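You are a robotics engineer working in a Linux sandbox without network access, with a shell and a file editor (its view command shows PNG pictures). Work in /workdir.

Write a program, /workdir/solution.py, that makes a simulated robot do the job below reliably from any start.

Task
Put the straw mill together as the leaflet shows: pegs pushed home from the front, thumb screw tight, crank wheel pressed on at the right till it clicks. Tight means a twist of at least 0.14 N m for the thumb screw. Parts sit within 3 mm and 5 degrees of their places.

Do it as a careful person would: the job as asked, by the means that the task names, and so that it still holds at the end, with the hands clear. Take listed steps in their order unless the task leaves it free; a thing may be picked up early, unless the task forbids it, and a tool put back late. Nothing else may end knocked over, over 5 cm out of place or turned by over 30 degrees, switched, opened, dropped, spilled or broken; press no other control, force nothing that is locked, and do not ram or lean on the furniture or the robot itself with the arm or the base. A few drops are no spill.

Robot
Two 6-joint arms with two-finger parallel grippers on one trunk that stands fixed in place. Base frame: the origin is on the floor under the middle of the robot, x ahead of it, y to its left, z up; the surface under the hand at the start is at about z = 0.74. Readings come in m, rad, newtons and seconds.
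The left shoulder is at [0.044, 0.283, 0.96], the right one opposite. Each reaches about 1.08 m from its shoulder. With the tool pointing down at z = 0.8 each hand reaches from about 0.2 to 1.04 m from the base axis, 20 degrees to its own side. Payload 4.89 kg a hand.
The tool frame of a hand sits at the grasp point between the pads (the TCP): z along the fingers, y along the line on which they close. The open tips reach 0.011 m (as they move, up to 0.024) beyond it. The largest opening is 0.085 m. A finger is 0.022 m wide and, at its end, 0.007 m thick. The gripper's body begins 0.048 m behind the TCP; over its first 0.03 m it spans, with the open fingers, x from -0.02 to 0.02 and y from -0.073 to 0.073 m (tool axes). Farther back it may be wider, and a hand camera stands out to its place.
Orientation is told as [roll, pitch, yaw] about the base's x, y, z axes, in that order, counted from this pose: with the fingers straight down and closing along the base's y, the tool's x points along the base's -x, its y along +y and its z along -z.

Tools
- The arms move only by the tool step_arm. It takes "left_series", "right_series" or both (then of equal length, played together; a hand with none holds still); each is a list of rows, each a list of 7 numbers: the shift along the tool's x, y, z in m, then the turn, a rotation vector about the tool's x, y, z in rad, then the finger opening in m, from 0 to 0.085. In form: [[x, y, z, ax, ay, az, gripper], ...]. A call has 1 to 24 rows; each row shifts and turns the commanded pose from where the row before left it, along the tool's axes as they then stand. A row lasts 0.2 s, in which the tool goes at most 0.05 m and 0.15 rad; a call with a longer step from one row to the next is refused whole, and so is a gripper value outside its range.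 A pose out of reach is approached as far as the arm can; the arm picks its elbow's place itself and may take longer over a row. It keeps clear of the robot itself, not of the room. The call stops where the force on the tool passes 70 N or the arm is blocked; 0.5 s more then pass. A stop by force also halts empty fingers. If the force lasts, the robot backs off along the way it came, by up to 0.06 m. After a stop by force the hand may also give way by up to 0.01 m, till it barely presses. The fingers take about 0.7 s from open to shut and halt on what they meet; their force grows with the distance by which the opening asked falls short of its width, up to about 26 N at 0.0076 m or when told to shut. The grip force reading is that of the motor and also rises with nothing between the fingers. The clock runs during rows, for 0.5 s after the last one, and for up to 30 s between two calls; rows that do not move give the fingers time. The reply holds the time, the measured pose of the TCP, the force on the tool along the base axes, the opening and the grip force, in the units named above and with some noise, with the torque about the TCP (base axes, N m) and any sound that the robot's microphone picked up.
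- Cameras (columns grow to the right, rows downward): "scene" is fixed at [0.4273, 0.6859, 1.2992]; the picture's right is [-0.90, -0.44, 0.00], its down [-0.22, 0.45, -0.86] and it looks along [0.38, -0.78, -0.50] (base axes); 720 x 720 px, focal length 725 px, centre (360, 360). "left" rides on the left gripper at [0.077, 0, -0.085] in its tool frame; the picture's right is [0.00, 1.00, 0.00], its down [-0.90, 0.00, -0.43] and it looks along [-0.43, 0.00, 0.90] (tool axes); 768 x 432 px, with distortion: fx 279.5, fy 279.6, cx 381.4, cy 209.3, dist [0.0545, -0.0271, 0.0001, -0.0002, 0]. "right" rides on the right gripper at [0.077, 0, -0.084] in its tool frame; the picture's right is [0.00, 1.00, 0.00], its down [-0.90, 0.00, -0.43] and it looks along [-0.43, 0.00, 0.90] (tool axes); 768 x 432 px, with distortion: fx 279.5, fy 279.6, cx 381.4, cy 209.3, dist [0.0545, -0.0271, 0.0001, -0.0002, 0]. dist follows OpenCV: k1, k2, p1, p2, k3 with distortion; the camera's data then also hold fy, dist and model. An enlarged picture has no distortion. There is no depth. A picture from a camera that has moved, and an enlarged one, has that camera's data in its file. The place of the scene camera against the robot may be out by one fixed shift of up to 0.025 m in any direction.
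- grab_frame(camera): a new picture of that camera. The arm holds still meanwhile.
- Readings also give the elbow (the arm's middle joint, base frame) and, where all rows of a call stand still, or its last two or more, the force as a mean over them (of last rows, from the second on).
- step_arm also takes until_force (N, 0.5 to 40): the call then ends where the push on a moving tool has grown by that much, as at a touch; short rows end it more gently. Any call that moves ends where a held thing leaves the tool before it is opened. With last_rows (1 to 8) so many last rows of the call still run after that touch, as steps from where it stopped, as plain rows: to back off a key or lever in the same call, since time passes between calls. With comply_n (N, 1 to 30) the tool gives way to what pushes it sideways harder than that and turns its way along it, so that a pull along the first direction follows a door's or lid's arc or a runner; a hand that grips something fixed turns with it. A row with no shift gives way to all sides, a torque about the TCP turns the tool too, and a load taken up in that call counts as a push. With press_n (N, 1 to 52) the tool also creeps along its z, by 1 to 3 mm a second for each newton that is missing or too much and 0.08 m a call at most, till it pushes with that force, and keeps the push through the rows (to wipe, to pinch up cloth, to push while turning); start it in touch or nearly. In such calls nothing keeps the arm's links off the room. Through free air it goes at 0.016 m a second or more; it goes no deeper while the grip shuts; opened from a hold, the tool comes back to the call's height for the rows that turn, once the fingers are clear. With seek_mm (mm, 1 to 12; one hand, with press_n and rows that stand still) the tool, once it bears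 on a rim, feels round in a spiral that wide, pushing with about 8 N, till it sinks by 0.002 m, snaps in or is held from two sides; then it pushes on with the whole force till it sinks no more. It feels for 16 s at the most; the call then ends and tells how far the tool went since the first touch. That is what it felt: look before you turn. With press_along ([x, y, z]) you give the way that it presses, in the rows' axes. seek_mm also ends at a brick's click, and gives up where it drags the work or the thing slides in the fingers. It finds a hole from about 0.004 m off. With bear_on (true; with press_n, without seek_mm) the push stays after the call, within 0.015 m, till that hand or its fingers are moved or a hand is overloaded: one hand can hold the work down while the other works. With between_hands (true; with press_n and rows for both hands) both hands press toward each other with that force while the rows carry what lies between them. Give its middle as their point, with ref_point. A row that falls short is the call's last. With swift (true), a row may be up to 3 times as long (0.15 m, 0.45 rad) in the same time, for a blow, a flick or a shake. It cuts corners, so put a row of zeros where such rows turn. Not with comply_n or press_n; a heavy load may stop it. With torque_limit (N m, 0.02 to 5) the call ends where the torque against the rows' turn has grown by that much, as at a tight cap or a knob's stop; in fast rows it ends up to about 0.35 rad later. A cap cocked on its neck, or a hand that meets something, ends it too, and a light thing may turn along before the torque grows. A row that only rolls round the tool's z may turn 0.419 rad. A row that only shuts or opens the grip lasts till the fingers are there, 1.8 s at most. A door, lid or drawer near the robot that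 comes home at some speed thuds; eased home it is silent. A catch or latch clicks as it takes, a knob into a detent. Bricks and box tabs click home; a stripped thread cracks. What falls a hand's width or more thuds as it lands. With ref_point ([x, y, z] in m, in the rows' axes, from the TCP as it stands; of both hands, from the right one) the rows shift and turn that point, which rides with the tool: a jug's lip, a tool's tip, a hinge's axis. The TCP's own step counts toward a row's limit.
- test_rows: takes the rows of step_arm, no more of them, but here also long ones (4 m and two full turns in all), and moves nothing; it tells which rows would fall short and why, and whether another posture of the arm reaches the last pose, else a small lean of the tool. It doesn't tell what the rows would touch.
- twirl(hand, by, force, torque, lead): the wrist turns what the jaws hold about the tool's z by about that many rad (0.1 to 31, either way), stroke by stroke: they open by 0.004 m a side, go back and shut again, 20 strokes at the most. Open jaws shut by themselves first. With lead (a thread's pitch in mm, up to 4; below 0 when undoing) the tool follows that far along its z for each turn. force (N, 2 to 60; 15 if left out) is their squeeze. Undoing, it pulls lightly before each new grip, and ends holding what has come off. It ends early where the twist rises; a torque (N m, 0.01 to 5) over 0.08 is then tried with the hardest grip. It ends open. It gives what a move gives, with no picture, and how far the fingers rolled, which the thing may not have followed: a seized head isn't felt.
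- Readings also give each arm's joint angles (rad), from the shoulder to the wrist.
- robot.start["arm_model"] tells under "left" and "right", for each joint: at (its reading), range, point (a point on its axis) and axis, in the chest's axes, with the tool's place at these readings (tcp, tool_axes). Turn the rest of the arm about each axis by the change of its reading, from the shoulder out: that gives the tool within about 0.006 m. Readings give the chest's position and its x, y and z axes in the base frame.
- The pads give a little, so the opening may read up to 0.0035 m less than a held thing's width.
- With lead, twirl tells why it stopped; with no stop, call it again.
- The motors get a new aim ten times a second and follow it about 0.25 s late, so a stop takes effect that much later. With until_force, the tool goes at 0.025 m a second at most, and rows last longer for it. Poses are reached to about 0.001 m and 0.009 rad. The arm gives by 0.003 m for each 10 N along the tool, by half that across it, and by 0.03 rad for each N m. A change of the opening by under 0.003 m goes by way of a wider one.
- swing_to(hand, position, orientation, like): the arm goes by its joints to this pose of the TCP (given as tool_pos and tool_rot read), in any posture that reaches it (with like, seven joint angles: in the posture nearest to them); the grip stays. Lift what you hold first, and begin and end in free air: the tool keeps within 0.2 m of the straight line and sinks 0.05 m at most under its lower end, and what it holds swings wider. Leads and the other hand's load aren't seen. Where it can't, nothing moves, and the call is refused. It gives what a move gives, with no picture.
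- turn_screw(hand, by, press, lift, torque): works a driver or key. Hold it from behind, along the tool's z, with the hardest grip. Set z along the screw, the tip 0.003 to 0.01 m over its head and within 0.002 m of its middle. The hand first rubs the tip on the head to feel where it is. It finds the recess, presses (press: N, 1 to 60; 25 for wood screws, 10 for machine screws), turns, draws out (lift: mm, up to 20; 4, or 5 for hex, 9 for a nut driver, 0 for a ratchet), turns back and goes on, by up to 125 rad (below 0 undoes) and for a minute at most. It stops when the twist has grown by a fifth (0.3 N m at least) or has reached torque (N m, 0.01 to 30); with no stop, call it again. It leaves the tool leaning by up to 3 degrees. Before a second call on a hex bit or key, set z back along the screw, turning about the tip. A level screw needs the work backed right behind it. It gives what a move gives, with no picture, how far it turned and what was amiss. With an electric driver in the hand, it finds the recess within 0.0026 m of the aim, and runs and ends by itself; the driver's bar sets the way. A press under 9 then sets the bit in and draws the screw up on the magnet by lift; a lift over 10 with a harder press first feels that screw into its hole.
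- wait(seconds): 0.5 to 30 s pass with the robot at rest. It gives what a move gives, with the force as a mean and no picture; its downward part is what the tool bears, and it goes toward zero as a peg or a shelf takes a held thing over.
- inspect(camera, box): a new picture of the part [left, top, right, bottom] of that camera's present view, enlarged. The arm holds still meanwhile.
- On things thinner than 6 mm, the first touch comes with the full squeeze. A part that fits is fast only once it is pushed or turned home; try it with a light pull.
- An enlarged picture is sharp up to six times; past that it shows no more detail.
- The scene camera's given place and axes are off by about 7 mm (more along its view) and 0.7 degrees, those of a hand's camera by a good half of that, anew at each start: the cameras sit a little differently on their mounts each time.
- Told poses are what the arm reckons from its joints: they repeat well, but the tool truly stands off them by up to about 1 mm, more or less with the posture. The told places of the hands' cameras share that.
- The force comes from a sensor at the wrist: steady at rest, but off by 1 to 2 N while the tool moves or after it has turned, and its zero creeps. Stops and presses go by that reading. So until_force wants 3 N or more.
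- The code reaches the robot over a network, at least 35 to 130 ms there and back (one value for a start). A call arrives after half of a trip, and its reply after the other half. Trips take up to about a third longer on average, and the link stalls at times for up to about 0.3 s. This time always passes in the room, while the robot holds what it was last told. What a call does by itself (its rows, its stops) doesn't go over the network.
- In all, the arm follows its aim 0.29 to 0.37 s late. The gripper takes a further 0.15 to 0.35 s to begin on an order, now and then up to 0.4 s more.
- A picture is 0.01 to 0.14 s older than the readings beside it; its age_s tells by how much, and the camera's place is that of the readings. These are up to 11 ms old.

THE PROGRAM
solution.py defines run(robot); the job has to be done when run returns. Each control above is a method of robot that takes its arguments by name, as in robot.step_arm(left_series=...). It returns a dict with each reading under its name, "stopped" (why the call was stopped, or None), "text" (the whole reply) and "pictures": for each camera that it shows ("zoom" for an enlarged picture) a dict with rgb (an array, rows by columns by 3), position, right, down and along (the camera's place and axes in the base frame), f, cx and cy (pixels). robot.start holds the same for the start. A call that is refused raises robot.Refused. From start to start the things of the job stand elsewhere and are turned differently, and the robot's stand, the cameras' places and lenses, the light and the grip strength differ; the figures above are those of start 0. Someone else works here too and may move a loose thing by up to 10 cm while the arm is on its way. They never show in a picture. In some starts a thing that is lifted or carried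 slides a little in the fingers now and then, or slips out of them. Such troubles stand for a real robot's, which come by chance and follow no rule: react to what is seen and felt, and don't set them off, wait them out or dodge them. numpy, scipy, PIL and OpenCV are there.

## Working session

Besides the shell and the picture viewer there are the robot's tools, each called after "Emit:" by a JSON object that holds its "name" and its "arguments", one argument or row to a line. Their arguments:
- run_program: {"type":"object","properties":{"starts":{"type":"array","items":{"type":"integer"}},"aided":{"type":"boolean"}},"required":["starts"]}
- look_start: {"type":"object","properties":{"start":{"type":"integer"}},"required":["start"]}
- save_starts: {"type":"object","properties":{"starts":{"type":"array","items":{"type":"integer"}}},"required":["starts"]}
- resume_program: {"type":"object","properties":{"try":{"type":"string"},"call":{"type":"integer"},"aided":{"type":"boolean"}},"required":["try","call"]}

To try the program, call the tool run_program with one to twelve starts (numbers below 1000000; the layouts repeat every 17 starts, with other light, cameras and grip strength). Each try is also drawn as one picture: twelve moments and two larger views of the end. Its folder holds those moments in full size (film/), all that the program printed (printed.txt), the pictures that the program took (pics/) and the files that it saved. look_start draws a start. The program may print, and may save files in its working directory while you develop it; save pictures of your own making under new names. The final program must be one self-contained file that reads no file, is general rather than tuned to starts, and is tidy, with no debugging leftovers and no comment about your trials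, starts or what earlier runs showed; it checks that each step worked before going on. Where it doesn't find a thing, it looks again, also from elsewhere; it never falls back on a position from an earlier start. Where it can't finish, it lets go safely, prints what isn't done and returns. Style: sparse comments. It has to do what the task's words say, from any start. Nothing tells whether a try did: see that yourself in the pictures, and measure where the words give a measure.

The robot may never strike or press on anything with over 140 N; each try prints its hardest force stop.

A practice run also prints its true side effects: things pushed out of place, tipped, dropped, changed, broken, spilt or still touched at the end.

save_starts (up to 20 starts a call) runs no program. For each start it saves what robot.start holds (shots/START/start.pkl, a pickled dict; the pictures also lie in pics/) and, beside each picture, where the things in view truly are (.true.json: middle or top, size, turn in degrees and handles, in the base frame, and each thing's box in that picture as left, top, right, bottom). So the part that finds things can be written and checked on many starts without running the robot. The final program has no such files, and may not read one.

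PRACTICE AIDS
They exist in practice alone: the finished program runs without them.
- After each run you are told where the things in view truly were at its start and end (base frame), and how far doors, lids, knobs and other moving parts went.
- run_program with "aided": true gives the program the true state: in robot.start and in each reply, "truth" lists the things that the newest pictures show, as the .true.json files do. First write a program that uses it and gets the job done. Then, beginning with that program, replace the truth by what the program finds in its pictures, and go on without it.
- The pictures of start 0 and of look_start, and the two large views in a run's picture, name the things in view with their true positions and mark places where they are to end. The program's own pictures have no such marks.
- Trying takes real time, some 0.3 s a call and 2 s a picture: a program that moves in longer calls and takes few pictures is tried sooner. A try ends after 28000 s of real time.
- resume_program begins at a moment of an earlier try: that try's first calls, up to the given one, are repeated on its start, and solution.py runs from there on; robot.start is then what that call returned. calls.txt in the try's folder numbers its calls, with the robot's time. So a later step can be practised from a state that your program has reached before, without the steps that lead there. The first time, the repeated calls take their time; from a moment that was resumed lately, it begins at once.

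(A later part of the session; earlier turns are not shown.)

```bash
cd /workdir && cat src/e_arm.py src/f_paths.py
```

```text
# ---------------------------------------------------------------- the arms

class Setback(Exception):
    """A step did not go as it should."""


def tip_reach(width):
    """How far the finger tips stand beyond the TCP at this opening."""
    return np.sqrt(0.0571 ** 2 - (width / 2 - 0.0052) ** 2) - 0.0328


def gripper(width):
    return gripper_shape(int(round(width / MM)))


@functools.lru_cache(None)
def gripper_shape(width):
    w, t, bow = width / 2, tip_reach(width * MM) / MM, 61.5 + 0.135 * width
    boxes = [((-11, 11), (w, w + 7), (t - 38, t)),
             ((-8, 8), (w + 7, w + 13.5), (t - 42, t - 6)),
             ((-13.5, 13.5), (w, w + 20), (t - 58, t - 38)),
             ((-9, 9), (w + 20, w + 31), (t - 58, t - 43)),
             ((-9, 9), (w + 20, (w + 31 + bow) / 2), (t - 75, t - 52)),
             ((-9, 9), (40, bow), (-95, t - 70)),
             ((-17.5, 17.5), (min(w, 14), w + 8), (-60, t - 58)),
             ((-17.5, 17.5), (-35, 35), (-72, -49)),
             ((-19.5, 19.5), (-42.5, 42.5), (-103, -72))]
    solids = [b for xs, ys, zs in boxes for b in mirrored(xs, ys, zs, 'black')]
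    solids += [Round(Z, (-195, -103), 38, 'black'), Round(Z, (-103, -70), (38, 20), 'black'),
               Box((-54, -30), (-16.5, 16.5), (-121, -84), 'black'),
               Slanted((80, 0, -99.5), -25.5, (-13, 13), (-13, 13), (-13, 13), 'black'),
               Slanted((80, 0, -99.5), -25.5, (-52, -13), (-5, 5), (-6, 4.5), 'black')]
    return Shape(solids, pitch=8.0)


def segment_distance(P, a, b):
    k = np.clip((P - a) @ (b - a) / ((b - a) @ (b - a)), 0, 1)
    return norm(P - a - k[:, None] * (b - a))


class Hand:
    """One arm: its kinematics (the left arm mirrors the right), its readings and its moves."""
    LINK = 0.047

    def __init__(self, rig, side):
        self.rig, self.side = rig, side
        self.mirror = np.array([1.0, 1.0 if side == 'right' else -1.0, 1.0])
        model = rig.state['arm_model'][side]
        p, axes = np.array(model['point']), np.array(model['axis'])
        self.shoulder = p[0] + rig.state['chest position']
        self.upper, self.fore = norm(np.cross(p[3] - p[0], axes[1])), norm(np.cross(p[4] - p[3], axes[1]))
        self.offset, self.wrist = abs((p[5] - p[0]) @ axes[1]), abs((p[6] - p[5]) @ axes[5])
        self.length = abs((model['tcp'] - p[5]) @ axes[6])
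        self.limits = np.delete(model['range'], 2, 0) + [0.08, -0.08]
        self.limits[2, 0], self.limits[4] = 0.14, (0.45, np.pi - 0.45)
        self.camera = inv(self.T) @ camera_pose(rig.state['pictures'][side])
        self.home = pose(self.shoulder + self.mirror * [0.44, 0.0, 0.12], DOWN)
        self.aim, self.opening, self.load, self.grip = self.T, OPEN, None, None

    def read(self, name):
        return np.array(self.rig.state[f'{self.side}_{name}'], float)

    @property
    def T(self):
        return pose(self.read('tool_pos'), Rotation.from_euler('xyz', self.read('tool_rot')).as_matrix() @ DOWN)

    @property
    def q(self):
        return np.delete(self.read('joint angles'), 2)

    @property
    def width(self):
        return float(self.read('width'))

    @property
    def force(self):
        return self.read('ft_force')

    def ik(self, T, strict=True):
        """Joint angles for any array of poses; NaN where a pose is out of reach."""
        x, y, z = (T[..., :3, k] * self.mirror * self.mirror[k] for k in range(3))
        W = (T[..., :3, 3] - self.shoulder) * self.mirror - self.length * z
        with np.errstate(invalid='ignore'):
            pan = np.arctan2(W[..., 1], W[..., 0]) - np.arcsin(self.offset / norm(W[..., :2]))
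            out = np.stack([np.cos(pan), np.sin(pan), 0 * pan], -1)
            side = np.cross(Z, out)
            link = unit(np.cross(z, side))
            V = W - self.wrist * link
            u, v = (V * out).sum(-1), V[..., 2]
            elbow = np.arccos((u * u + v * v - self.upper ** 2 - self.fore ** 2) / (2 * self.upper * self.fore))
            lift = np.arctan2(u, v) - np.arctan2(self.fore * np.sin(elbow), self.upper + self.fore * np.cos(elbow))
            pitch = np.arctan2(-link[..., 2], (link * out).sum(-1))
            q = np.stack([pan, lift, elbow, lift + elbow - pitch, np.arccos((z * side).sum(-1)),
                          np.arctan2((y * link).sum(-1), -(x * link).sum(-1))], -1)
            good = ((q > self.limits[:, 0]) & (q < self.limits[:, 1])).all(-1) & (pitch > -1.6) & (pitch < 1.1)
        return np.where(good[..., None], q, np.nan) if strict else q

    def chain(self, q):
        """The tool's pose and the arm's links, as pairs of end points."""
        out = np.array([np.cos(q[0]), np.sin(q[0]), 0])
        side = np.array([-out[1], out[0], 0])
        pitch = q[1] + q[2] - q[3]
        link, down = out * np.cos(pitch) - Z * np.sin(pitch), -out * np.sin(pitch) - Z * np.cos(pitch)
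        z, b = side * np.cos(q[4]) + down * np.sin(q[4]), side * np.sin(q[4]) - down * np.cos(q[4])
        x, y = b * np.sin(q[5]) - link * np.cos(q[5]), b * np.cos(q[5]) + link * np.sin(q[5])
        elbow = self.upper * (out * np.sin(q[1]) + Z * np.cos(q[1]))
        w1 = elbow + self.fore * (out * np.sin(q[1] + q[2]) + Z * np.cos(q[1] + q[2]))
        w2 = w1 + self.offset * side
        w3 = w2 + self.wrist * link
        links = [(elbow, w1), (w1 - 0.02 * side, w2), (w2 - 0.025 * link, w3), (w3 - 0.025 * z, w3 + 0.04 * z)]
        R = np.array([x, y, z]).T * np.outer(self.mirror, self.mirror)
        return pose(self.shoulder + (w3 + self.length * z) * self.mirror, R), self.shoulder + np.array(links) * self.mirror

    def bodies(self):
        """The gripper and the links where they stand now."""
        found = [Body('gripper', self.T, gripper(self.width))]
        for a, b in self.chain(self.q)[1]:
            R = Rotation.align_vectors([b - a], [Z])[0].as_matrix()
            tube = Round(Z, (-40, norm(b - a) / MM + 40), 45, 'black')
            found.append(Body('link', pose(a, R), Shape([tube], pitch=15.0)))
        return found

    def play(self, poses, **options):
        """Runs through the poses, a row for each. Tells whether it got to the end unstopped."""
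        while poses:
            rows, aims = [], [self.aim]
            for T in np.array_split(np.array(poses), -(-len(poses) // 24))[0]:
                step = inv(aims[-1]) @ T
                row = np.round([*step[:3, 3], *rotvec(step), self.opening], 4)
                rows.append(row.tolist())
                aims.append(aims[-1] @ pose(row[:3], rot(row[3:6])))
            stopped = self.rig.call('step_arm', **{f'{self.side}_series': rows}, **options)['stopped'] or ''
            done, self.aim, here = len(rows), aims[-1], self.T
            if stopped:
                passed = [(k, T) for k in range(done) for T in straight(aims[k], aims[k + 1], 0.3 * MM, 0.005)]
                done, self.aim = min(passed, key=lambda p: np.dot(offset(p[1], here), (1, 0.1)))
                self.resync(0.0)
            lost = 'left the tool' in stopped
            if self.load and (lost or self.width < self.opening + 1.5 * MM):
                part, self.load = self.load.loosen(here @ inv(self.grip), 0, 0), None
                self.rig.lost.append(part)
                raise Setback(f'the {part.kind} slipped out of the fingers')
            if stopped and not lost:
                return False
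            poses = poses[done:]
        return True

    def resync(self, share=1.0):
        """Rows count from the commanded pose, which is never told: draws its estimate toward the measured pose."""
        T, A = self.T, self.aim
        if not within(T, A, 2.5 * MM, 0.03):
            share = 1.0
        self.aim = pose(A[:3, 3] + share * (T - A)[:3, 3], A[:3, :3] @ rot(share * rotvec(inv(A) @ T)))

    def line(self, T, step=0.015, **options):
        still = [] if 'until_force' in options else [T]
        return self.play(straight(self.aim, T, step) + still, **options)

    def shift(self, by, step=0.01, **options):
        return self.line(pose(by) @ self.aim, step, **options)

    def set_opening(self, width):
        self.opening = float(np.clip(width, 0, OPEN))
        self.play([self.aim] * 3)


def straight(A, B, step, angle=0.1):
    d, w = B[:3, 3] - A[:3, 3], rotvec(inv(A) @ B)
    n = int(max(norm(d) / step, norm(w) / angle)) + 1
    return [pose(A[:3, 3] + d * k / n, A[:3, :3] @ rot(w * k / n)) for k in range(1, n + 1)]


class Rig:
    """The robot with its latest readings, and its cameras with the errors of their mounts."""

    def __init__(self, robot):
        self.robot, self.state = robot, dict(robot.start)
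        self.heard, self.lost = '', []
        self.lenses = dict(robot.start['pictures'])
        self.mounts = {name: Slack(0.015, 0.015) if name == 'scene' else Slack(0.006, 0.01) for name in self.lenses}
        self.hands = [Hand(self, 'right'), Hand(self, 'left')]

    def call(self, name, **arguments):
        try:
            reply = getattr(self.robot, name)(**arguments)
        except self.robot.Refused as refusal:
            raise Setback(f'{name} was refused: {refusal}')
        self.state.update(reply)
        self.heard += str(reply.get('heard', ''))
        return reply

    @property
    def clicked(self):
        return 'click' in self.heard or 'snap' in self.heard

    def other(self, hand):
        return self.hands[hand is self.hands[0]]

    def photo(self, camera, box=None):
        rows, columns = self.lenses[camera]['rgb'].shape[:2]
        wide = [0, 0, columns, rows] if camera == 'scene' else [0.13 * columns, 0, 0.87 * columns, 0.74 * rows]
        picture = self.call('inspect', camera=camera, box=[int(v) for v in box or wide])['pictures']['zoom']
        return View(picture, self.mounts[camera], [b for h in self.hands for b in h.bodies()])

    def eye(self, hand):
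        if hand is None:
            return camera_pose(self.lenses['scene']) @ self.mounts['scene'].T
        return hand.T @ hand.camera @ self.mounts[hand.side].T

    def shoot(self, hand, points, border=0.01):
        """An enlarged picture of the points by a hand's camera or, with no hand, by the scene camera."""
        camera = hand.side if hand else 'scene'
        lens = self.lenses[camera]
        size = np.array(lens['rgb'].shape[1::-1])
        C = apply(inv(self.eye(hand)), points)
        scale = lens['f'] / np.maximum(C[:, 2:], 0.02)
        lo = np.clip(((C[:, :2] - border) * scale).min(0) + [lens['cx'], lens['cy']], 0, size)
        hi = np.clip(((C[:, :2] + border) * scale).max(0) + [lens['cx'], lens['cy']], 0, size)
        half = size * max(((hi - lo) / size).max(), 1 / 6) / 2
        middle = np.clip((lo + hi) / 2, half, size - half)
        return self.photo(camera, [*(middle - half), *(middle + half)])



# ---------------------------------------------------------------- moving clear of things

class Obstacles:
    """Points on all that an arm has to keep clear of."""

    def __init__(self, bodies, points):
        P = np.vstack([points] + [apply(b.T, b.shape.skin) for b in bodies])
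        self.points = P[P[:, 2] > TABLE + 2 * MM]
        self.tall = P[P[:, 2] > TABLE + 0.04][::5]

    def nearest(self, shape, T, far=0.04):
        """The distance of the point nearest to the shape, and that point."""
        P, corners = self.points, apply(T, shape.corners)
        for k, lo, hi in zip(range(3), corners.min(0) - far, corners.max(0) + far):
            P = P[(P[:, k] > lo) & (P[:, k] < hi)]
        gaps = shape.distance(apply(inv(T), P))
        return (gaps.min(), P[gaps.argmin()]) if (gaps < far).any() else (far, None)

    def gap(self, shape, T):
        return min(self.nearest(shape, T)[0], apply(T, shape.corners)[:, 2].min() - TABLE)

    def link_gap(self, hand, q):
        links = hand.chain(q)[1]
        gaps = [segment_distance(self.tall, a, b).min(initial=1.0) for a, b in links]
        return min(*gaps, links[..., 2].min() - TABLE - 0.04) - hand.LINK

    def arm_gap(self, hand, T):
        """The least distance of the arm and its load from anything; negative where the pose is out of reach."""
        q = hand.ik(T)
        if np.isnan(q[0]):
            return -1.0
        solids = [(gripper(hand.width), T)] + ([(hand.load.shape, T @ inv(hand.grip))] if hand.load else [])
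        return min(self.link_gap(hand, q), *(self.gap(*solid) for solid in solids))


def raised(hand, T, level):
    """The pose lifted to the level; as far as the arm's reach demands, it leans outward and is drawn in."""
    if level <= T[2, 3]:
        return T
    out, place = unit((T[:3, 3] - hand.shoulder) * [1, 1, 0]), np.r_[T[:2, 3], level]
    poses = np.array([pose(place - out * 0.01 * max(k - 8, 0), rot(np.cross(out, Z) * 0.025 * min(k, 8)) @ T[:3, :3])
                      for k in range(40)])
    return poses[(hand.ik(poses)[:, 2] > 0.3).argmax()]


def sweep(hand, A, B):
    """Poses from A to B that turn as the joints would and, where that is in reach, keep to the straight line."""
    qa, qb = hand.ik(np.array([A, B]), strict=False)
    if np.isnan(qa + qb).any():
        return straight(A, B, 0.02)
    n = int(max(norm(B[:3, 3] - A[:3, 3]) / 0.02, np.abs(qb - qa).max() / 0.1)) + 1
    shares = np.arange(1, n) / n
    arcs = [hand.chain(qa + (qb - qa) * k)[0] for k in shares]
    line = [pose(A[:3, 3] + (B - A)[:3, 3] * k, T[:3, :3]) for k, T in zip(shares, arcs)]
    smooth = np.abs(np.diff(hand.ik(np.array(line + [B])), axis=0, prepend=[qa])).max() < 0.3
    return (line if smooth else arcs) + [B]


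def route(hand, goal, obstacles):
    """The best of the ways at several heights, as rows that slow down near things; None if none is clear."""
    start, best, lowest = hand.aim, None, np.inf
    least = min(0.008, *(obstacles.arm_gap(hand, T) - 1.5 * MM for T in (start, goal)))
    for rise in (0, 0.03, 0.06, 0.1, 0.14, 0.19, 0.25, 0.32):
        cost = 6 * rise
        if cost > lowest:
            break
        level = min(start[2, 3], goal[2, 3]) + rise
        corners = [start, raised(hand, start, level), raised(hand, goal, level), goal]
        poses = [T for A, B in zip(corners, corners[1:]) if not np.allclose(A, B) for T in sweep(hand, A, B)] or [goal]
        gaps = list(itertools.takewhile(lambda gap: gap > least, (obstacles.arm_gap(hand, T) for T in poses)))
        cost += np.sum(np.clip(1 - np.array(gaps) / 0.025, 0, 3) ** 2)
        if len(gaps) == len(poses) and cost < lowest:
            best, lowest = paced([start] + poses, np.clip(gaps, 0.008, 0.025 if hand.load else 0.04)), cost
    return best


def paced(poses, steps):
    """Rows along the poses with the given step lengths, easing in and out."""
    poses = np.array(poses)
    turns = Rotation.from_matrix(poses[:, :3, :3])
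    rows = np.maximum(norm(np.diff(poses[:, :3, 3], axis=0)) / steps, (turns[:-1].inv() * turns[1:]).magnitude() / 0.13)
    clock = np.r_[0, np.cumsum(rows + 1e-6)]
    ticks = np.cumsum(np.convolve(np.ones(int(clock[-1]) + 1), np.ones(3)))
    ticks = np.minimum(ticks / ticks[-1] * clock[-1], clock[-1])
    places = np.array([np.interp(ticks, clock, poses[:, k, 3]) for k in range(3)]).T
    return [pose(p, R) for p, R in zip(places, Slerp(clock, turns)(ticks).as_matrix())]


def vantages(hand, target, distance, heading=0.0, lean=(0, 0)):
    """Tool poses that show the target beside the fingers; the later ones lean outward, for more reach."""
    out = unit((target - hand.shoulder) * [1, 1, 0])
    upright = rot(Z * (np.arctan2(out[1], out[0]) + np.radians(heading))) @ DOWN
    sight = hand.camera[:3, 3] + distance * unit(np.array([-0.27, 0, 1]))
    for more in range(0, 50, 5):
        R = rot(np.cross(out, Z) * np.radians(lean[0] + more) + out * np.radians(lean[1])) @ upright
        T = pose(target - R @ sight, R)
        if hand.ik(T)[2] > 0.5:
            yield T


def resting_pose(hand, eye, target):
    """A pose to wait in that keeps the arm out of the sight from the eye to the target."""
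    def clearance(T):
        points = [apply(T, gripper(OPEN).corners)] + [spread(a, b, 0.02) for a, b in hand.chain(hand.ik(T))[1]]
        return min(segment_distance(np.vstack(points), eye, target).min(), 0.11)

    spots = [(x, y, z) for z in (0.12, 0.04, 0.22) for y in (0, -0.12, 0.1) for x in (0.44, 0.34)]
    poses = [pose(hand.shoulder + hand.mirror * spot, DOWN) for spot in spots]
    return max((T for T in poses if not np.isnan(hand.ik(T)[0])), key=clearance)
```

```bash
cd /workdir && cat src/g_plan.py
```

```text
# ---------------------------------------------------------------- choosing grips

TIGHT, ROOMY = 1.5 * MM, 7 * MM
HOVER, LIFT = 0.06, 0.04
ALL_ROUND = range(-180, 180, 10)
ROLLER_GRIPS = [(turned(X, range(-30, 31, 6)), 40, 0, range(-21, 22, 7), range(-35, 36, 7), (6, 9)),
                (turned(X, range(-30, 31, 15)), 40, 0, (-40, -30, 30, 40), range(-60, 61, 15), (6, 9)),
                (turned(X, range(-30, 31, 15)), 12, 0, (-68, -60, 60, 68), range(-60, 61, 15), (5, 9))]
# The frames in which the fingers close along y, the width, the height of the spot gripped,
# its shifts along x, the tool's leans about y, and how far the tips go past the spot.
GRIPS = {
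    'pale roller': ROLLER_GRIPS,
    'dark roller': ROLLER_GRIPS,
    'saddle': [([np.eye(4)], 11.6, 20.5, range(-24, 25, 6), ALL_ROUND, (0, 3, 6, 10)),
               ([pose(20.5 * MM * Z, rot(X * np.pi / 2))], 10, 0, range(-22, 23, 11), ALL_ROUND, (0, 3, 6))],
    'bridge': [([np.eye(4)], 32, 9, range(-30, 31, 6), ALL_ROUND, (-3, -1, 1, 3, 5, 6.5)),
               ([pose(9 * MM * Z, rot(X * np.pi / 2))], 18, 0, range(-30, 31, 15), ALL_ROUND, (-6, 0, 6))],
    'peg': [([A @ turn(Z * np.pi / 2) for A in turned(Y, (0, 90))], 18, 0, (-20, -17, -14, -11), ALL_ROUND,
             (-1, 1, 3, 5, 6.5))],
    'screw': [(turned(Z, range(0, 180, 30)), 31, 38, (0,), range(-180, 180, 5), (3, 6)),
              (turned(Z, range(0, 180, 30)), 7.6, 10, (0,), range(100, 261, 10), (2, 6))],
    'guide': [(turned(Z, [90]), 54, 11, range(-20, 21, 10), range(-180, 180, 6), (-2, 1, 4, 6.5, 8.5)),
              (turned(Z, (90, 270)), 54, 11, range(11, 24), range(-20, -7), (-5, -3.5, -2)),
              ([np.eye(4)], 60, 8, (-12, 0, 12), ALL_ROUND, (-2, 1, 5))],
    'wheel': [(turned(Z, range(0, 180, 15)), 56, 10, (-3, 0, 3), range(-180, 180, 10), (-2, 0, 2, 4, 7))],
}


class Grips:
    """The ways to hold a part: the tool's poses in the part's frame, the widths, and how poor each hold is.

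    Grips that meet the part askew reach farther, but are only good for bringing it to a better place.
    """

    def __init__(self, kind):
        shape, rows = SHAPES[kind], []
        for frames, width, height, shifts, leans, depths in GRIPS[kind]:
            tip = tip_reach(width * MM)
            leaning = [L @ F @ pose(R=DOWN) for L in turned(Y, leans) for F in EITHER_WAY]
            pad = np.array(list(itertools.product(range(-10, 11, 2), [width / 2 - 1], np.arange(-24.5, 0)))) * MM
            for shift, L, depth in itertools.product(shifts, leaning, depths):
                tips = pose((shift * MM, 0, height * MM)) @ L @ pose(Z * depth * MM)
                cover = np.sum(shape.distance(apply(frames[0] @ tips, pad)) < 0)
                rows += [(F @ tips, tip, width * MM, cover, (shift - np.mean(shifts)) / 25) for F in frames]
        best = max(row[3] for row in rows)
        rows = [(tips, tip, width, 2.5 * (1 - cover / best) ** 2 + (45 / cover) ** 2 + lever ** 2, 0)
                for tips, tip, width, cover, lever in rows if cover > 30]
        sound = [row for row in rows if row[3] < 1.5]
        some = np.random.default_rng(0).permutation(len(sound))[:800]
        rows += [(tips @ turn(X * np.radians(skew)), tip, width + 0.4 * MM * abs(skew), cost + 1 + abs(skew) / 10, skew)
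                 for tips, tip, width, cost, _ in (sound[k] for k in some) for skew in (-20, -10, 10, 20)]
        self.T = np.array([tips @ pose(-tip * Z) for tips, tip, *_ in rows])
        self.width, self.cost, self.skew = np.array([row[2:] for row in rows]).T
        self.inverse, self.middle, self.skin = np.linalg.inv(self.T), shape.middle, shape.skin
        self.groups = [(w, self.width == w) for w in np.unique(self.width)]

    def cramp(self, point, margin, back=0.0):
        """For each grip, the cost of the hand's nearness to a point in the part's frame."""
        local, gap = self.inverse[:, :3] @ np.r_[point, 1] + back * Z, np.empty(len(self.T))
        for width, k in self.groups:
            gap[k] = gripper(width + margin).distance(local[k])
        return np.where(gap > TIGHT, 3 * ramp(gap, ROOMY, TIGHT) ** 2, np.inf)

    def fouled(self, k):
        """The grips that the part itself is in the way of, judged by its point nearest to the hand in grip k."""
        gaps = gripper(self.width[k] + 6 * MM).distance(apply(self.inverse[k], self.skin))
        return np.isinf(self.cramp(self.skin[gaps.argmin()], 6 * MM))


grips_of = functools.lru_cache(None)(Grips)


def awkwardness(hand, ways):
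    """The cost to the arm of going through the poses along the first axis."""
    q = hand.ik(ways)
    stretch, roll, fold = q[..., 2].min(0), np.abs(q[..., 5]).max(0), np.abs(q[..., 4] - np.pi / 2).max(0)
    cost = 3 * ramp(stretch, 0.6, 0.25) ** 2 + ramp(roll, 2.6, 2.9) + 2 * ramp(fold, 0.7, 1.1)
    return np.where((stretch > 0.2) & (roll < 2.9) & (np.ptp(q[..., 5], axis=0) < 3), cost, np.inf)


class Place:
    """A pose of a part, with the moves that a hand holding it there has to be free to make."""

    def __init__(self, T, moves, margin, cost, short=None, screens=()):
        self.T, self.moves, self.margin, self.cost = T, moves, margin, cost
        self.seat, self.short, self.screens = short is not None, short, screens

    def ways(self, tool):
        return np.array([M @ tool @ pose(-back * Z) for M, back in self.moves])

    def leans(self, grips):
        """For each grip, the tool's angle to the vertical; infinite where it is too flat or too near the table."""
        tool = self.T @ grips.T
        lean = np.arccos(np.clip(-tool[:, 2, 2], -1, 1))
        usable = (lean < np.radians(75)) & (grips.skew == 0) if self.seat else lean < np.radians(61)
        for width, group in grips.groups:
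            k, corners = usable & group, np.vstack([gripper(width + m).corners for m in (0, self.margin)])
            heights = tool[k, 2, :3] @ corners.T + tool[k, 2, 3:] - TABLE
            usable[k] = (heights > np.where(corners[:, 2] > 0, 1.8 * MM, 0.01)).all(1)
        return np.where(usable, lean, np.inf)

    def strain(self, hands, grips):
        """For each hand and grip, how awkward it is; infinite where it is out of reach."""
        tool, cost = self.T @ grips.T, np.full((len(hands), len(grips.T)), np.inf, np.float32)
        lean = self.leans(grips)
        usable = np.isfinite(lean)
        ways, middle = self.ways(tool[usable]), apply(self.moves[-1][0] @ self.T, grips.middle)
        for hand, row in zip(hands, cost):
            sights = ways[-1, :, :3] @ hand.camera[:, 3] - middle
            blind = np.any([b.shape.cast(apply(inv(b.T), middle), sights @ b.T[:3, :3]).min(0) < 1 for b in self.screens], 0)
            row[usable] = awkwardness(hand, ways) + lean[usable] ** 2 + 1.5 * blind + self.cost
        return cost

    def admits(self, hand, obstacles):
        """Whether there is reach and room for the hand, with its load as it now sits in the fingers."""
        ways, shape = self.ways(self.T @ hand.grip), gripper(hand.width + self.margin)
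        joints = hand.ik(ways)
        gaps = (min(obstacles.gap(shape, T), obstacles.link_gap(hand, q)) for T, q in zip(ways, joints))
        return not np.isnan(joints).any() and all(gap > 0 for gap in gaps)


def on_table(T, cost=0.0, margin=14 * MM):
    moves = [(pose(up * Z), back) for up, back in ((0, 0), (0.02, 0), (LIFT, 0), (0, 0.025), (0, HOVER))]
    return Place(T, moves, margin, cost)


def seats(step, mill, screens, goals=None):
    """The places at which to let go of a part; one that slides down by itself may be let go a little short."""
    R, places = mill[:3, :3], []
    for short in np.array(step.shorts) * MM:
        shifts = np.linspace(-step.way * short, step.entry, int(step.depth / 0.02) + 2)
        moves = [(pose(R @ (d - shifts[0])), 0) for d in (*shifts, step.standoff)]
        if step.kind == 'screw':
            moves[1:1] = [(mill @ pose(-8 * MM * Z) @ A @ inv(mill), 0) for A in turned(Z, (-50, -25, 0, 25, 50))]
        for G in goals or step.goals:
            knob_up = 0.5 * (1 + G[2, 0]) if step.kind == 'wheel' else 0.0
            places.append(Place(mill @ pose(shifts[0]) @ G, moves, 8 * MM, knob_up + 300 * short, short, screens))
    return places


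Leg = collections.namedtuple('Leg', 'hand grip width skew source target cost')


class Handover:
    """A stop in the air where the other hand takes the part, by a grip that can set it down the right way up."""
    seat, moves, margin = False, None, 12 * MM
    BACKS = (0, 0.025, HOVER)

    def __init__(self, kind):
        self.grips, self.takers = grips_of(kind), {}
        leans = on_table(pose((TABLE - MM) * Z) @ RESTS[kind]).leans(self.grips)
        self.cost = np.where(self.grips.skew, np.inf, self.grips.cost + leans ** 2)

    def splay(self, givers, takers):
        cosine = self.grips.T[givers, :3, 2] @ self.grips.T[takers, :3, 2].T
        return np.where(np.abs(cosine) < 0.52, 4 * cosine ** 2, np.inf) + self.cost[takers]

    def strain(self, hands, grips):
        order = np.argsort(self.cost)
        best = order[np.unique(grips.T[order, :3, 2].round(2), axis=0, return_index=True)[1]]
        return np.tile(np.float32(3 + self.splay(slice(None), best).min(1)), (len(hands), 1))

    def match(self, k):
        """Tells whether this grip leaves room for the other hand, and notes the grip for that one."""
        grips = self.grips
        skin = gripper(grips.width[k] + self.margin).skin
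        points = np.vstack([apply(grips.T[k], skin - back * Z) for back in self.BACKS])
        cost = self.splay(k, slice(None))
        while cost.min() < np.inf:
            taker = cost.argmin()
            shape, local = gripper(grips.width[taker] + self.margin), apply(grips.inverse[taker], points)
            gaps, back = min(((shape.distance(local + back * Z), back) for back in self.BACKS), key=lambda g: g[0].min())
            cost[grips.fouled(taker) | (grips.cramp(points[gaps.argmin()], self.margin, back) > 0.3)] = np.inf
            if cost[taker] < np.inf:
                self.takers[grips.T[k].tobytes()] = taker
                return True
        return False

    def next_leg(self, leg, hand):
        k = self.takers[leg.grip.tobytes()]
        return Leg(hand, self.grips.T[k], self.grips.width[k], 0, self, None, 0)

    def meeting(self, giver, leg, spots, obstacles):
        """The part's pose above one of the spots that is easiest on both arms, or None."""
        right, left = (giver.grip[:3, 2], leg.grip[:3, 2])[::int(giver.mirror[1])]
        across, up = unit(right - left), -unit(right + left)
        level, found = np.array([np.cross(across, up), across, up]), []
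        for spot, rise, yaw, pitch in itertools.product(spots, (0.13, 0.22), np.arange(-1.2, 1.3, 0.3), (0, 0.3, 0.6)):
            R = rot(Z * yaw) @ rot(-Y * pitch) @ level
            T = pose(spot + rise * Z - R @ self.grips.middle, R)
            ways = [(hand, np.array([T @ grip @ pose(-back * Z) for back in self.BACKS]))
                    for hand, grip in ((giver, giver.grip), (leg.hand, leg.grip))]
            found.append((sum(awkwardness(*way) for way in ways) + 4 * rise + abs(yaw) / 2, T, ways))
        for cost, T, ways in sorted(found, key=lambda f: f[0]):
            if cost < np.inf and all(obstacles.arm_gap(hand, tool) > 0.02 for hand, tools in ways for tool in tools):
                return T
        return None


class Planner:
    """Finds the hands, grips and stops on the table that bring a part to a seat. Room is checked only as needed."""

    def __init__(self, hands, part, sources, targets, obstacles):
        self.hands, self.obstacles, self.grips = hands, obstacles, grips_of(part.kind)
        self.places = sources + targets
        self.start = np.float32([0] * len(sources) + [np.inf] * len(targets))
        self.strain = np.array([p.strain(hands, self.grips) for p in self.places])
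        self.cramp = np.zeros_like(self.strain[:, :1])
        self.hold = self.grips.cost.astype(np.float32)
        self.checked = set()

    def check(self, index, h, k):
        """Checks one hold. The nearest point found counts against all other grips as well."""
        self.checked.add((index, h, k))
        place, grips = self.places[index], self.grips
        if isinstance(place, Handover):
            self.strain[index, :, k] += 0 if place.match(k) else np.inf
            return
        ways, shape = place.ways(place.T @ grips.T[k]), gripper(grips.width[k] + place.margin)
        self.hold[grips.fouled(k)] = np.inf
        nearest = [self.obstacles.nearest(shape, T, ROOMY) for T in ways]
        (gap, point), (M, back) = min(zip(nearest, place.moves), key=lambda pair: pair[0][0])
        for other, row, strain in zip(self.places, self.cramp, self.strain):
            if gap < ROOMY and other.moves is place.moves and strain.min() < np.inf:
                row[:] = np.maximum(row, grips.cramp(apply(inv(M @ other.T), point), place.margin, back))
        hand = self.hands[h]
        if gap > TIGHT and min(self.obstacles.link_gap(hand, q) for q in hand.ik(ways)) < 0.012:
            self.strain[index, h, norm(grips.T[:, :3, 2] - grips.T[k, :3, 2]) < 0.01] = np.inf

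    def cheapest(self, legs):
        """The cost of the best way, and its holds (place, hand, grip) in order, as far as is known by now."""
        cost, final = self.strain + self.cramp, np.array([p.seat or isinstance(p, Handover) for p in self.places])
        reached, stages, ends = self.start, [], []
        for _ in range(legs):
            live = np.isfinite(reached)
            carried = (reached[live, None, None] + cost[live]).min(0, initial=np.inf) + self.hold
            stages.append((reached, carried))
            placed = (carried + cost).min((1, 2))
            ends.append(np.where(final, placed, np.inf))
            reached = np.where(final, np.inf, placed)
        last, place = np.unravel_index(np.argmin(ends), (legs, len(cost)))
        total, holds = ends[last][place], []
        for reached, carried in stages[last::-1]:
            h, k = np.unravel_index((carried + cost[place]).argmin(), carried.shape)
            source = (reached + cost[:, h, k]).argmin()
            holds, place = [(source, h, k), (place, h, k)] + holds, source
        return total, holds

    def first_leg(self, legs):
        for _ in range(1500):
            total, holds = self.cheapest(legs)
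            if total == np.inf:
                break
            if self.checked.issuperset(holds):
                (source, h, k), (target, _, _) = holds[:2]
                return Leg(self.hands[h], self.grips.T[k], self.grips.width[k], self.grips.skew[k],
                           self.places[source], self.places[target], total)
            for hold in set(holds) - self.checked:
                self.check(*hold)
        return None
```

```bash
cd /workdir && cat src/h_bench.py
```

```text
# ---------------------------------------------------------------- the bench

class Bench:
    """What stands on the table, and the looking that finds it."""

    def __init__(self, rig):
        self.rig, self.mill = rig, None
        self.fixtures, self.loose, self.mounted, self.disproved = [], [], {}, []
        self.clutter = np.zeros((0, 3))

    def things(self, but=None):
        return [b for b in (*self.fixtures, *self.mounted.values(), *self.loose) if b is not but]

    def obstacles(self, hand, but=None):
        other = self.rig.other(hand)
        held = [Body(other.load.kind, other.T @ inv(other.grip))] if other.load else []
        return Obstacles(self.things(but) + other.bodies() + held, self.clutter)

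    def move(self, hand, goal):
        rows = route(hand, goal, self.obstacles(hand))
        if rows is None:
            raise Setback(f'no clear way for the {hand.side} arm')
        if not hand.play(rows):
            raise Setback(f'the {hand.side} arm was stopped on its way: {self.rig.state["stopped"]}')
        hand.resync(0.3)

    def park(self, hand):
        if norm(hand.T[:3, 3] - hand.home[:3, 3]) > 0.02:
            self.move(hand, hand.home)

    def travel(self, hand, goal):
        self.park(self.rig.other(hand))
        self.move(hand, goal)

    def face(self, hand, target, distance, heading=0.0, lean=(0, 0), above=0.0):
        """Brings a hand's camera to bear on the target, if there is room for that."""
        obstacles = Obstacles(self.things(), self.clutter)
        for farther in (1, 1.15, 1.3, 1.5):
            for T in vantages(hand, target, distance * farther, heading, lean):
                if T[2, 3] > TABLE + above and obstacles.arm_gap(hand, T) > 0.025:
                    self.park(self.rig.other(hand))
                    if route(hand, T, self.obstacles(hand)):
                        self.move(hand, T)
                        return True
        return False

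    def overlook(self, targets, heading=0.0):
        """Wide views of the targets from high above, each by the nearer hand."""
        views = []
        for hand in self.rig.hands:
            for target in targets:
                nearer = norm(target - hand.shoulder) <= norm(target - self.rig.other(hand).shoulder)
                if nearer and self.face(hand, target, 0.44, heading, above=0.32):
                    views.append(self.rig.photo(hand.side))
        return views

    def find_mill(self):
        views = []
        for x, y in ((0.8, 0.12), (0.55, 0.2), (0.9, 0.4), (0.5, 0.5)):
            views += self.overlook(np.array([(x, -y, TABLE), (x, y, TABLE)]))
            chart = Chart(views, (0.3, -0.7), (1.2, 0.7), 5 * MM)
            for _, T in chart.search('mill', turned(Z, range(0, 180, 15)), 3):
                self.mill = Body('mill', T).loosen(T, (0.02, 0.02, MM), (0, 0, 0.2))
                fit(views, [self.mill], [self.mill.slack], blurs=(8, 5))
                if self.calibrate(views) > 0.75:
                    self.fixtures.append(self.mill)
                    return views
                for slack in [*self.rig.mounts.values(), *(v.slack for v in views)]:
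                    slack.x = np.zeros(6)
        raise Setback("the mill's frame was not found")

    def calibrate(self, views, blurs=(4, 2.5, 1.5)):
        """Fits the mill together with the mounts of the hands' cameras."""
        slacks = [self.mill.slack] + [self.rig.mounts[h.side] for h in self.rig.hands]
        fit(views, [self.mill], slacks, blurs=blurs)
        fit(views, [self.mill], slacks + [v.slack for v in views], blurs=(1, 0.5, 0.3))
        return support(views, self.mill)[0]

    def align_scene(self):
        for hand in self.rig.hands:
            hand.home = resting_pose(hand, self.rig.eye(None)[:3, 3], self.mill.middle)
        for hand in self.rig.hands:
            self.park(hand)
        wide, mount = self.rig.photo('scene'), self.rig.mounts['scene']
        for trace in trace_all([wide], [self.mill], [], MM):
            du, dv = trace.best_shift(40)
            mount.x[3:5] += dv / wide.f, -du / wide.f
        close = self.rig.shoot(None, apply(self.mill.T, self.mill.shape.corners), 0.02)
        fit([wide, close], [self.mill], [mount], blurs=(1.5, 1, 0.5, 0.3))
        note('scene', support([close], self.mill), mount.x * 1000)  #dbg
        return wide

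    def find_leaflet(self, views):
        """The leaflet stands behind the mill and faces its front, which the bare frame does not tell."""
        M = self.mill.T
        chart = Chart(views, M[:2, 3] - 0.55, M[:2, 3] + 0.55, 7 * MM, [self.mill])
        slope = turn(X * np.radians(53.5))
        headings = turned(Z, [a + b for a in (0, 180) for b in range(-16, 17, 4)])
        found = []
        for score, T in chart.search('leaflet', [pose(R=M[:3, :3]) @ h @ slope for h in headings], 6):
            leaflet = Body('leaflet', T).loosen(T, (0.03, 0.03, 0.5 * MM), (0.01, 0, 0.1), T @ inv(slope))
            fit(views, [leaflet], [leaflet.slack], [self.mill], (10, 6, 3, 1.5))
            found.append((score + support(views, leaflet, [self.mill], 1.0)[0], leaflet))
        score, leaflet = max(found, key=lambda f: f[0])
        note('leaflet', [round(f[0], 2) for f in found], leaflet.T[:2, 3])  #dbg
        if score < 0.9:
            return False
        if apply(inv(M), leaflet.middle)[1] < 0:
            self.mill.loosen(pose((TABLE - M[2, 3]) * Z) @ M @ turn(Z * np.pi), (0.01, 0.01, MM), (0, 0, 0.05))
        self.fixtures.append(leaflet)
        return True

    def around_mill(self, heading=0.0):
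        spots = [(0.32, 0.12), (0.32, -0.12), (0.1, -0.2), (0.1, 0.2)]
        return self.overlook(apply(self.mill.T, [(s * x, y, 0) for s in (1, -1) for x, y in spots]), heading)

    def survey(self):
        views = self.find_mill() + self.around_mill()
        self.calibrate(views)
        scene = self.align_scene()
        if not self.find_leaflet(views + [scene]):
            views += self.overlook(apply(self.mill.T, [(x, y, 0) for x in (-0.2, 0.2) for y in (-0.35, 0.35)]))
            if not self.find_leaflet(views + [scene]):
                raise Setback('the leaflet was not found')
        close = self.close_views()
        self.calibrate(views + close, (2.5, 1.5))
        note('calib', support(close, self.mill), len(close), self.mill.T[:3, 3] * 1000, *[self.rig.mounts[h.side].x * 1000 for h in self.rig.hands])  #dbg
        self.find(views, [step.kind for step in STEPS] + ['block'])
        self.map_table(views)

    def close_views(self):
        views, corners = [], apply(self.mill.T, self.mill.shape.corners)
        for hand in self.rig.hands:
            for heading, lean in ((-90, (15, 20)), (0, (35, 0)), (0, (0, 0)), (90, (15, -20))):
                if self.face(hand, self.mill.middle, 0.25, heading, lean):
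                    views.append(self.rig.shoot(hand, corners, 0.02))
        return views

    def registered(self, views):
        """The views, with each camera's place adjusted to the mill as it shows in the picture."""
        for view in views:
            view.slack = Slack(1.5 * MM, 0.002)
        fit(views, [self.mill], [v.slack for v in views], self.things(), (1, 0.5, 0.25))
        return views

    def round_mill(self):
        views = self.close_views()
        return self.registered(views + [self.rig.shoot(None, apply(self.mill.T, self.mill.shape.corners), 0.02)])

    def glance(self, hand, part):
        corners = apply(part.T, part.shape.corners)
        return self.registered([self.rig.shoot(hand, corners, 0.03), self.rig.shoot(None, corners, 0.05)])

    def search(self, kinds):
        """Looks the table over anew, from one side after another, until the first of these kinds is all there."""
        self.loose, self.rig.lost = self.loose + self.rig.lost, []
        for heading in (0, 50, -50):
            views = self.around_mill(heading)
            self.loose = [part for part in self.loose if self.refit(views, part)]
            missing = list((collections.Counter(kinds) - collections.Counter(b.kind for b in self.loose)).elements())
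            missing = missing and self.find(views, missing, self.round_mill())
            self.map_table(views)
            note('search', heading, missing)  #dbg
            if kinds[0] not in missing:
                return

    def extent(self):
        corners = apply(self.mill.T, list(itertools.product((-0.56, 0.56), (-0.34, 0.34), (0,))))
        return corners.min(0), corners.max(0)

    def chart(self, views):
        return Chart(views, *self.extent(), 2.5 * MM, self.things())

    def weigh(self, views, body, score):
        """Fits a guess to the nearest views. If both its colours' score and its edges speak for it, yields it rated."""
        views = [v for v in views if v.holds(v.project(body.middle), 20)]
        views = sorted(views, key=lambda v: norm(v.T[:3, 3] - body.middle) / v.f)[:6]
        fit(views, [body], [body.slack], self.things(), (3, 1.5, 0.6))
        share, samples = support(views, body, self.things())
        doubts = sum(b.kind == body.kind and norm(b.middle - body.middle) < 0.02 for b in self.disproved)
        sunk = apply(body.T, body.shape.corners)[:, 2].min() < TABLE - 7 * MM
        if samples > 60 and share > (0.62 if score > 0.3 else 0.75) and not sunk:
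            yield share + max(score, 0.3) / 3 - 0.15 * doubts, body

    def lying(self, chart, kind, stances):
        for score, T in chart.search(kind, [h @ s for s in stances for h in headings(kind, s)], 7):
            yield from self.weigh(chart.views, Body(kind, T).loosen(T, 5 * MM, (0.01, 0.01, 0.15)), score)

    def fallen(self, views, kind):
        """Rated bodies in any attitude and at any height, or in the part's own seat."""
        starts = [self.mill.T @ G for step in STEPS if step.kind == kind for G in step.goals[::6]]
        guesses = Volume(views, *self.extent(), self.things(), SHAPES[kind]).search(starts, 20)
        for score, T in guesses + [(0.5, T) for T in starts]:
            yield from self.weigh(views, Body(kind, T).loosen(upright(kind, T), 5 * MM, 0.2), 2 * score - 0.3)

    def find(self, views, kinds, close=()):
        """Adds things of these kinds and returns those not found. Given close views of the mill, they may lie any way."""
        chart, missing, found, views = self.chart(views), list(kinds), [], [*views, *close]
        for kind in sorted(set(kinds)):
            found += self.lying(chart, kind, STANCES[kind][:None if close else 1])
            found += self.fallen(views, kind) if close else []
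        for rating, best in sorted(found, key=lambda c: -c[0]):
            if best.kind not in missing or self.clashes(best):
                continue
            rivals = [b for _, b in found if b.kind == best.kind and norm(b.middle - best.middle) < 0.02]
            body = max(rivals, key=lambda b: merit(views, b, self.things()))
            note('found', body.kind, rating, body.middle * 1000, body is best, np.degrees(np.arccos(body.T[2, 2] * .99999)))  #dbg
            missing.remove(body.kind)
            (self.fixtures if body.kind == 'block' else self.loose).append(body)
            if 'roller' in body.kind and body.T[2, 3] < TABLE + 29 * MM:
                if chart.bare(apply(body.T, [(0, -0.03, 0), (0, 0.03, 0)])).max() < 0.5:
                    self.fixtures.append(Body('cradle', pose((TABLE + 25 * MM - body.T[2, 3]) * Z) @ body.T))
        return missing

    def clashes(self, body):
        skin = apply(body.T, body.shape.skin)
        return any(np.mean(b.shape.distance(apply(inv(b.T), skin)) < -MM) > 0.1 for b in self.things()
                   if {b.kind, body.kind} != {'screw', 'block'})

    def map_table(self, views):
        """Notes how far the table goes, and takes whatever else hides its green top for a low obstacle."""
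        chart = self.chart(views)
        bare = ndimage.binary_opening(chart.level(0)[0][0] > 0.7, iterations=6)
        top = cv2.fillConvexPoly(np.zeros(bare.shape, np.uint8), cv2.convexHull(np.argwhere(bare)[:, ::-1]), 1)
        inland = ndimage.distance_transform_edt(top) * chart.cell
        self.spots = np.dstack([chart.grid, inland])[::8, ::8].reshape(-1, 4)
        filled, layers = inland > 0.01, []
        for height in np.arange(5, 21, 5) * MM:
            colours, bare = chart.level(height)
            filled = ndimage.binary_opening(filled & (bare < 0.4) & (colours.sum(0) > 0.5), np.ones((4, 4)))
            layers.append(chart.grid[filled] + height * Z)
        self.clutter = np.vstack(layers)

    def stations(self, part, stances, count=4):
        """Free places to set the part down: spread out, away from the table's edge and within easy reach."""
        taken = cKDTree(Obstacles(self.things(part), self.clutter).points[::3, :2])
        spots, inland = self.spots[:, :3], self.spots[:, 3]
        room = np.minimum(taken.query(spots[:, :2])[0], inland - 0.01) - part.shape.radius
        reach = np.max([norm(spots - h.shoulder) for h in self.rig.hands], axis=0)
        cost = np.where(room > 0.012, 2 * reach + norm(spots - part.middle) - 8 * np.minimum(room, 0.04), np.inf)
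        places = []
        while count and cost.min() < np.inf:
            spot, count = spots[cost.argmin()], count - 1
            cramped = 2 * ramp(room[cost.argmin()], 0.04, 0.012)
            cost[norm(spots - spot) < 0.13] = np.inf
            for T in (h @ s for s in stances for h in turned(Z, range(0, 360, 30))):
                places.append(on_table(pose(spot - apply(T, part.shape.middle) * [1, 1, 0]) @ T, 1.5 + cramped))
        return places

    def at_rest(self, part):
        """The part's pose as it would lie on what is under it; None if it is too far from any such pose."""
        T, shape = upright(part.kind, part.T), part.shape
        spins = turned(Z, range(360) if part.kind in SPINS else (0, 180)) + turned(Y, (90, 180, 270)) * (part.kind == 'peg')
        up = max(((stance @ S)[2, :3] for stance in STANCES[part.kind] for S in spins), key=lambda up: up @ T[2, :3])
        level = T @ pose(shape.middle) @ turn(np.cross(up, T[2, :3])) @ pose(-shape.middle)
        floors = {'cradle': 5 * MM, 'block': 4 * MM, 'mill': 14 * MM}
        under = [floors[b.kind] for b in self.fixtures
                 if b.kind in floors and (np.abs(apply(inv(b.T), part.middle)) < b.shape.hi)[:2].all()]
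        level[2, 3] += TABLE + max(under, default=0) - apply(level, shape.corners)[:, 2].min()
        return level if norm(apply(level - T, shape.corners)).max() < 4.5 * MM and not part.propped else None

    def refit(self, views, part):
        """Fits a loose part afresh, lying level if the pictures bear that out. Tells whether it is there."""
        level, before = self.at_rest(part), upright(part.kind, part.T)

        def refine(*freedom):
            fit(views, [part.loosen(*freedom)], [part.slack], self.things(), (3, 1.5, 0.7, 0.3))
            note('  refit', part.kind, support(views, part, self.things()), np.ndim(freedom[1]) and 'level' or 'FREE', part.slack.x * 1000); len(views) > 1 or show(views[0], [part], self.things())  #dbg
            return support(views, part, self.things())[0], part.T

        share, T = 0.0, before
        if level is not None:
            roll = 0.1 if part.kind == 'wheel' and level[2, 2] < 0.5 else 0.005
            share, T = refine(level, (5 * MM, 5 * MM, 0.3 * MM), (roll, roll, 0.15))
        if share < 0.75:
            better, free = refine(before, 1.5 * MM, 0.04)
            if better > share + 0.06:
                T, part.propped = free, True
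        part.loosen(T if part.kind == 'wheel' else spun(part.kind, T, before), 0, 0)
        if part.kind in ('bridge', 'guide'):
            self.tell_top(views, part)
        return support(views, part, self.things())[0] > 0.65

    def tell_top(self, views, part):
        """Only the bridge's nut and the guide's rails show which way up they lie."""
        slab = part.shape.solids[0]
        flipped = Body(part.kind, part.T @ pose(slab.lo + slab.hi, rot(X * np.pi)))
        note('  top', merit(views, part, self.things()), merit(views, flipped, self.things(part)))  #dbg
        if merit(views, flipped, self.things(part)) > merit(views, part, self.things()) + 4:
            part.loosen(flipped.T, 0, 0)

    def relocate(self, hand, part):
        if not self.refit([self.rig.shoot(hand, apply(part.T, part.shape.corners), 0.015)], part):
            self.loose.remove(part)
            self.disproved.append(part)
            raise Setback(f'the {part.kind} is not where it was')

    def seize(self, part, leg):
        hand, opening = leg.hand, leg.hand.opening
        hand.set_opening(leg.width - 0.012 - 0.4 * MM * abs(leg.skew))
        note('  closed', hand.width * 1000, float(hand.read('gripper_force')), hand.force, (inv(part.T @ leg.grip) @ hand.T)[:3, 3] * 1000)  #dbg
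        if not -(4 + 0.4 * abs(leg.skew)) * MM < hand.width - leg.width < 2 * MM:
            hand.set_opening(opening)
            raise Setback(f'the fingers did not close on the {part.kind} as they should')
        self.loose = [b for b in self.loose if b is not part]
        hand.load, hand.grip, part.propped = part, inv(part.T) @ hand.T, False

    def sight(self, hand, spot=None):
        """Fits the held part and, near the given spot, the mill as this hand sees it. Returns the mill's pose."""
        part, T, pads = hand.load, hand.T @ inv(hand.grip), hand.T @ pose(0.016 * Z)
        part.loosen(T, 0, 0)
        mill, points = Body('mill', self.mill.T), apply(T, part.shape.corners)
        others = self.things(self.mill) + [mill, part]
        snapshot(self, 'sight', hand, spot)  #dbg
        if spot is None:
            views = [self.rig.shoot(hand, points)]
        else:
            points = np.vstack([points, spot])
            views = [self.rig.shoot(hand, points, 0.04), self.rig.shoot(None, points, 0.05)]
            mill.loosen(mill.T, MM, 0.003, pose(spot))
            views[1].slack = Slack(2 * MM, 0.002)
            fit(views, [mill], [mill.slack, views[1].slack], others, (1, 0.5, 0.25))

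        def refine(start, freedom):
            part.loosen(start, np.array([freedom, 1, freedom]) * 0.5 * MM, np.array([1, freedom, 1]) * 0.005, pads)
            fit(views, [part], [part.slack], others)
            return support(views, part, others)[0], part.T

        if support(views, part, others)[1] < 25:
            note('  blind')  #dbg
            return mill.T
        share, found = refine(T, 1 if spot is None else 4)
        if share < 0.8:
            shifts = [5 * X, -5 * X, 5 * Z, -5 * Z, *np.outer(range(0, 22, 3), unit(-pads[2, :3] * [1, 0, 1]))]
            slid = [pads @ pose(d * MM) @ A @ inv(pads) @ T for A in turned(Y, range(-30, 31, 5)) for d in shifts]
            slid.sort(key=lambda S: -support(views, part.loosen(S, 0, 0), others, 1.5)[0])
            other = max((refine(S, 8) for S in slid[:6]), key=lambda pair: pair[0])
            note('  slid?', share, other[0])  #dbg
            if other[0] > max(share + 0.04, 0.75):
                share, found = other
        part.loosen(found, 0, 0)
        note('  sight', part.kind, *[support([v], part, others) for v in views], (inv(pads) @ found @ inv(T) @ pads)[:3, 3] * 1000, rotvec(inv(pads) @ found @ inv(T) @ pads) * 1000, *([] if spot is None else ['mill', *[support([v], mill, others) for v in views], mill.slack.x[:3] * 1000])); [show(v, [part, mill], others) for v in views]  #dbg
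        if share < 0.55:
            raise Setback(f'the {part.kind} is not seen in the fingers')
        hand.grip = inv(part.T) @ hand.T
        return mill.T

    def examine(self, views, part):
        """Fits a part in the mill. Tells whether it is well seen; if not, its pose is left as it was."""
        T = part.T
        part.loosen(T, 2 * MM, 0.04)
        fit(views, [part], [part.slack], self.things(), (2, 1, 0.5, 0.25))
        share, samples = support(views, part, self.things())
        note('  examine', part.kind, share, samples, (inv(self.mill.T) @ part.T)[:3, 3] * 1000, np.degrees(part.slack.x[3:] @ self.mill.T[:3, :3])); len(views) > 2 or [show(v, [part, self.mill], self.things()) for v in views]  #dbg
        seen = share > 0.7 and samples > 60
        part.loosen(part.T if seen else T, 0, 0)
        return seen
```

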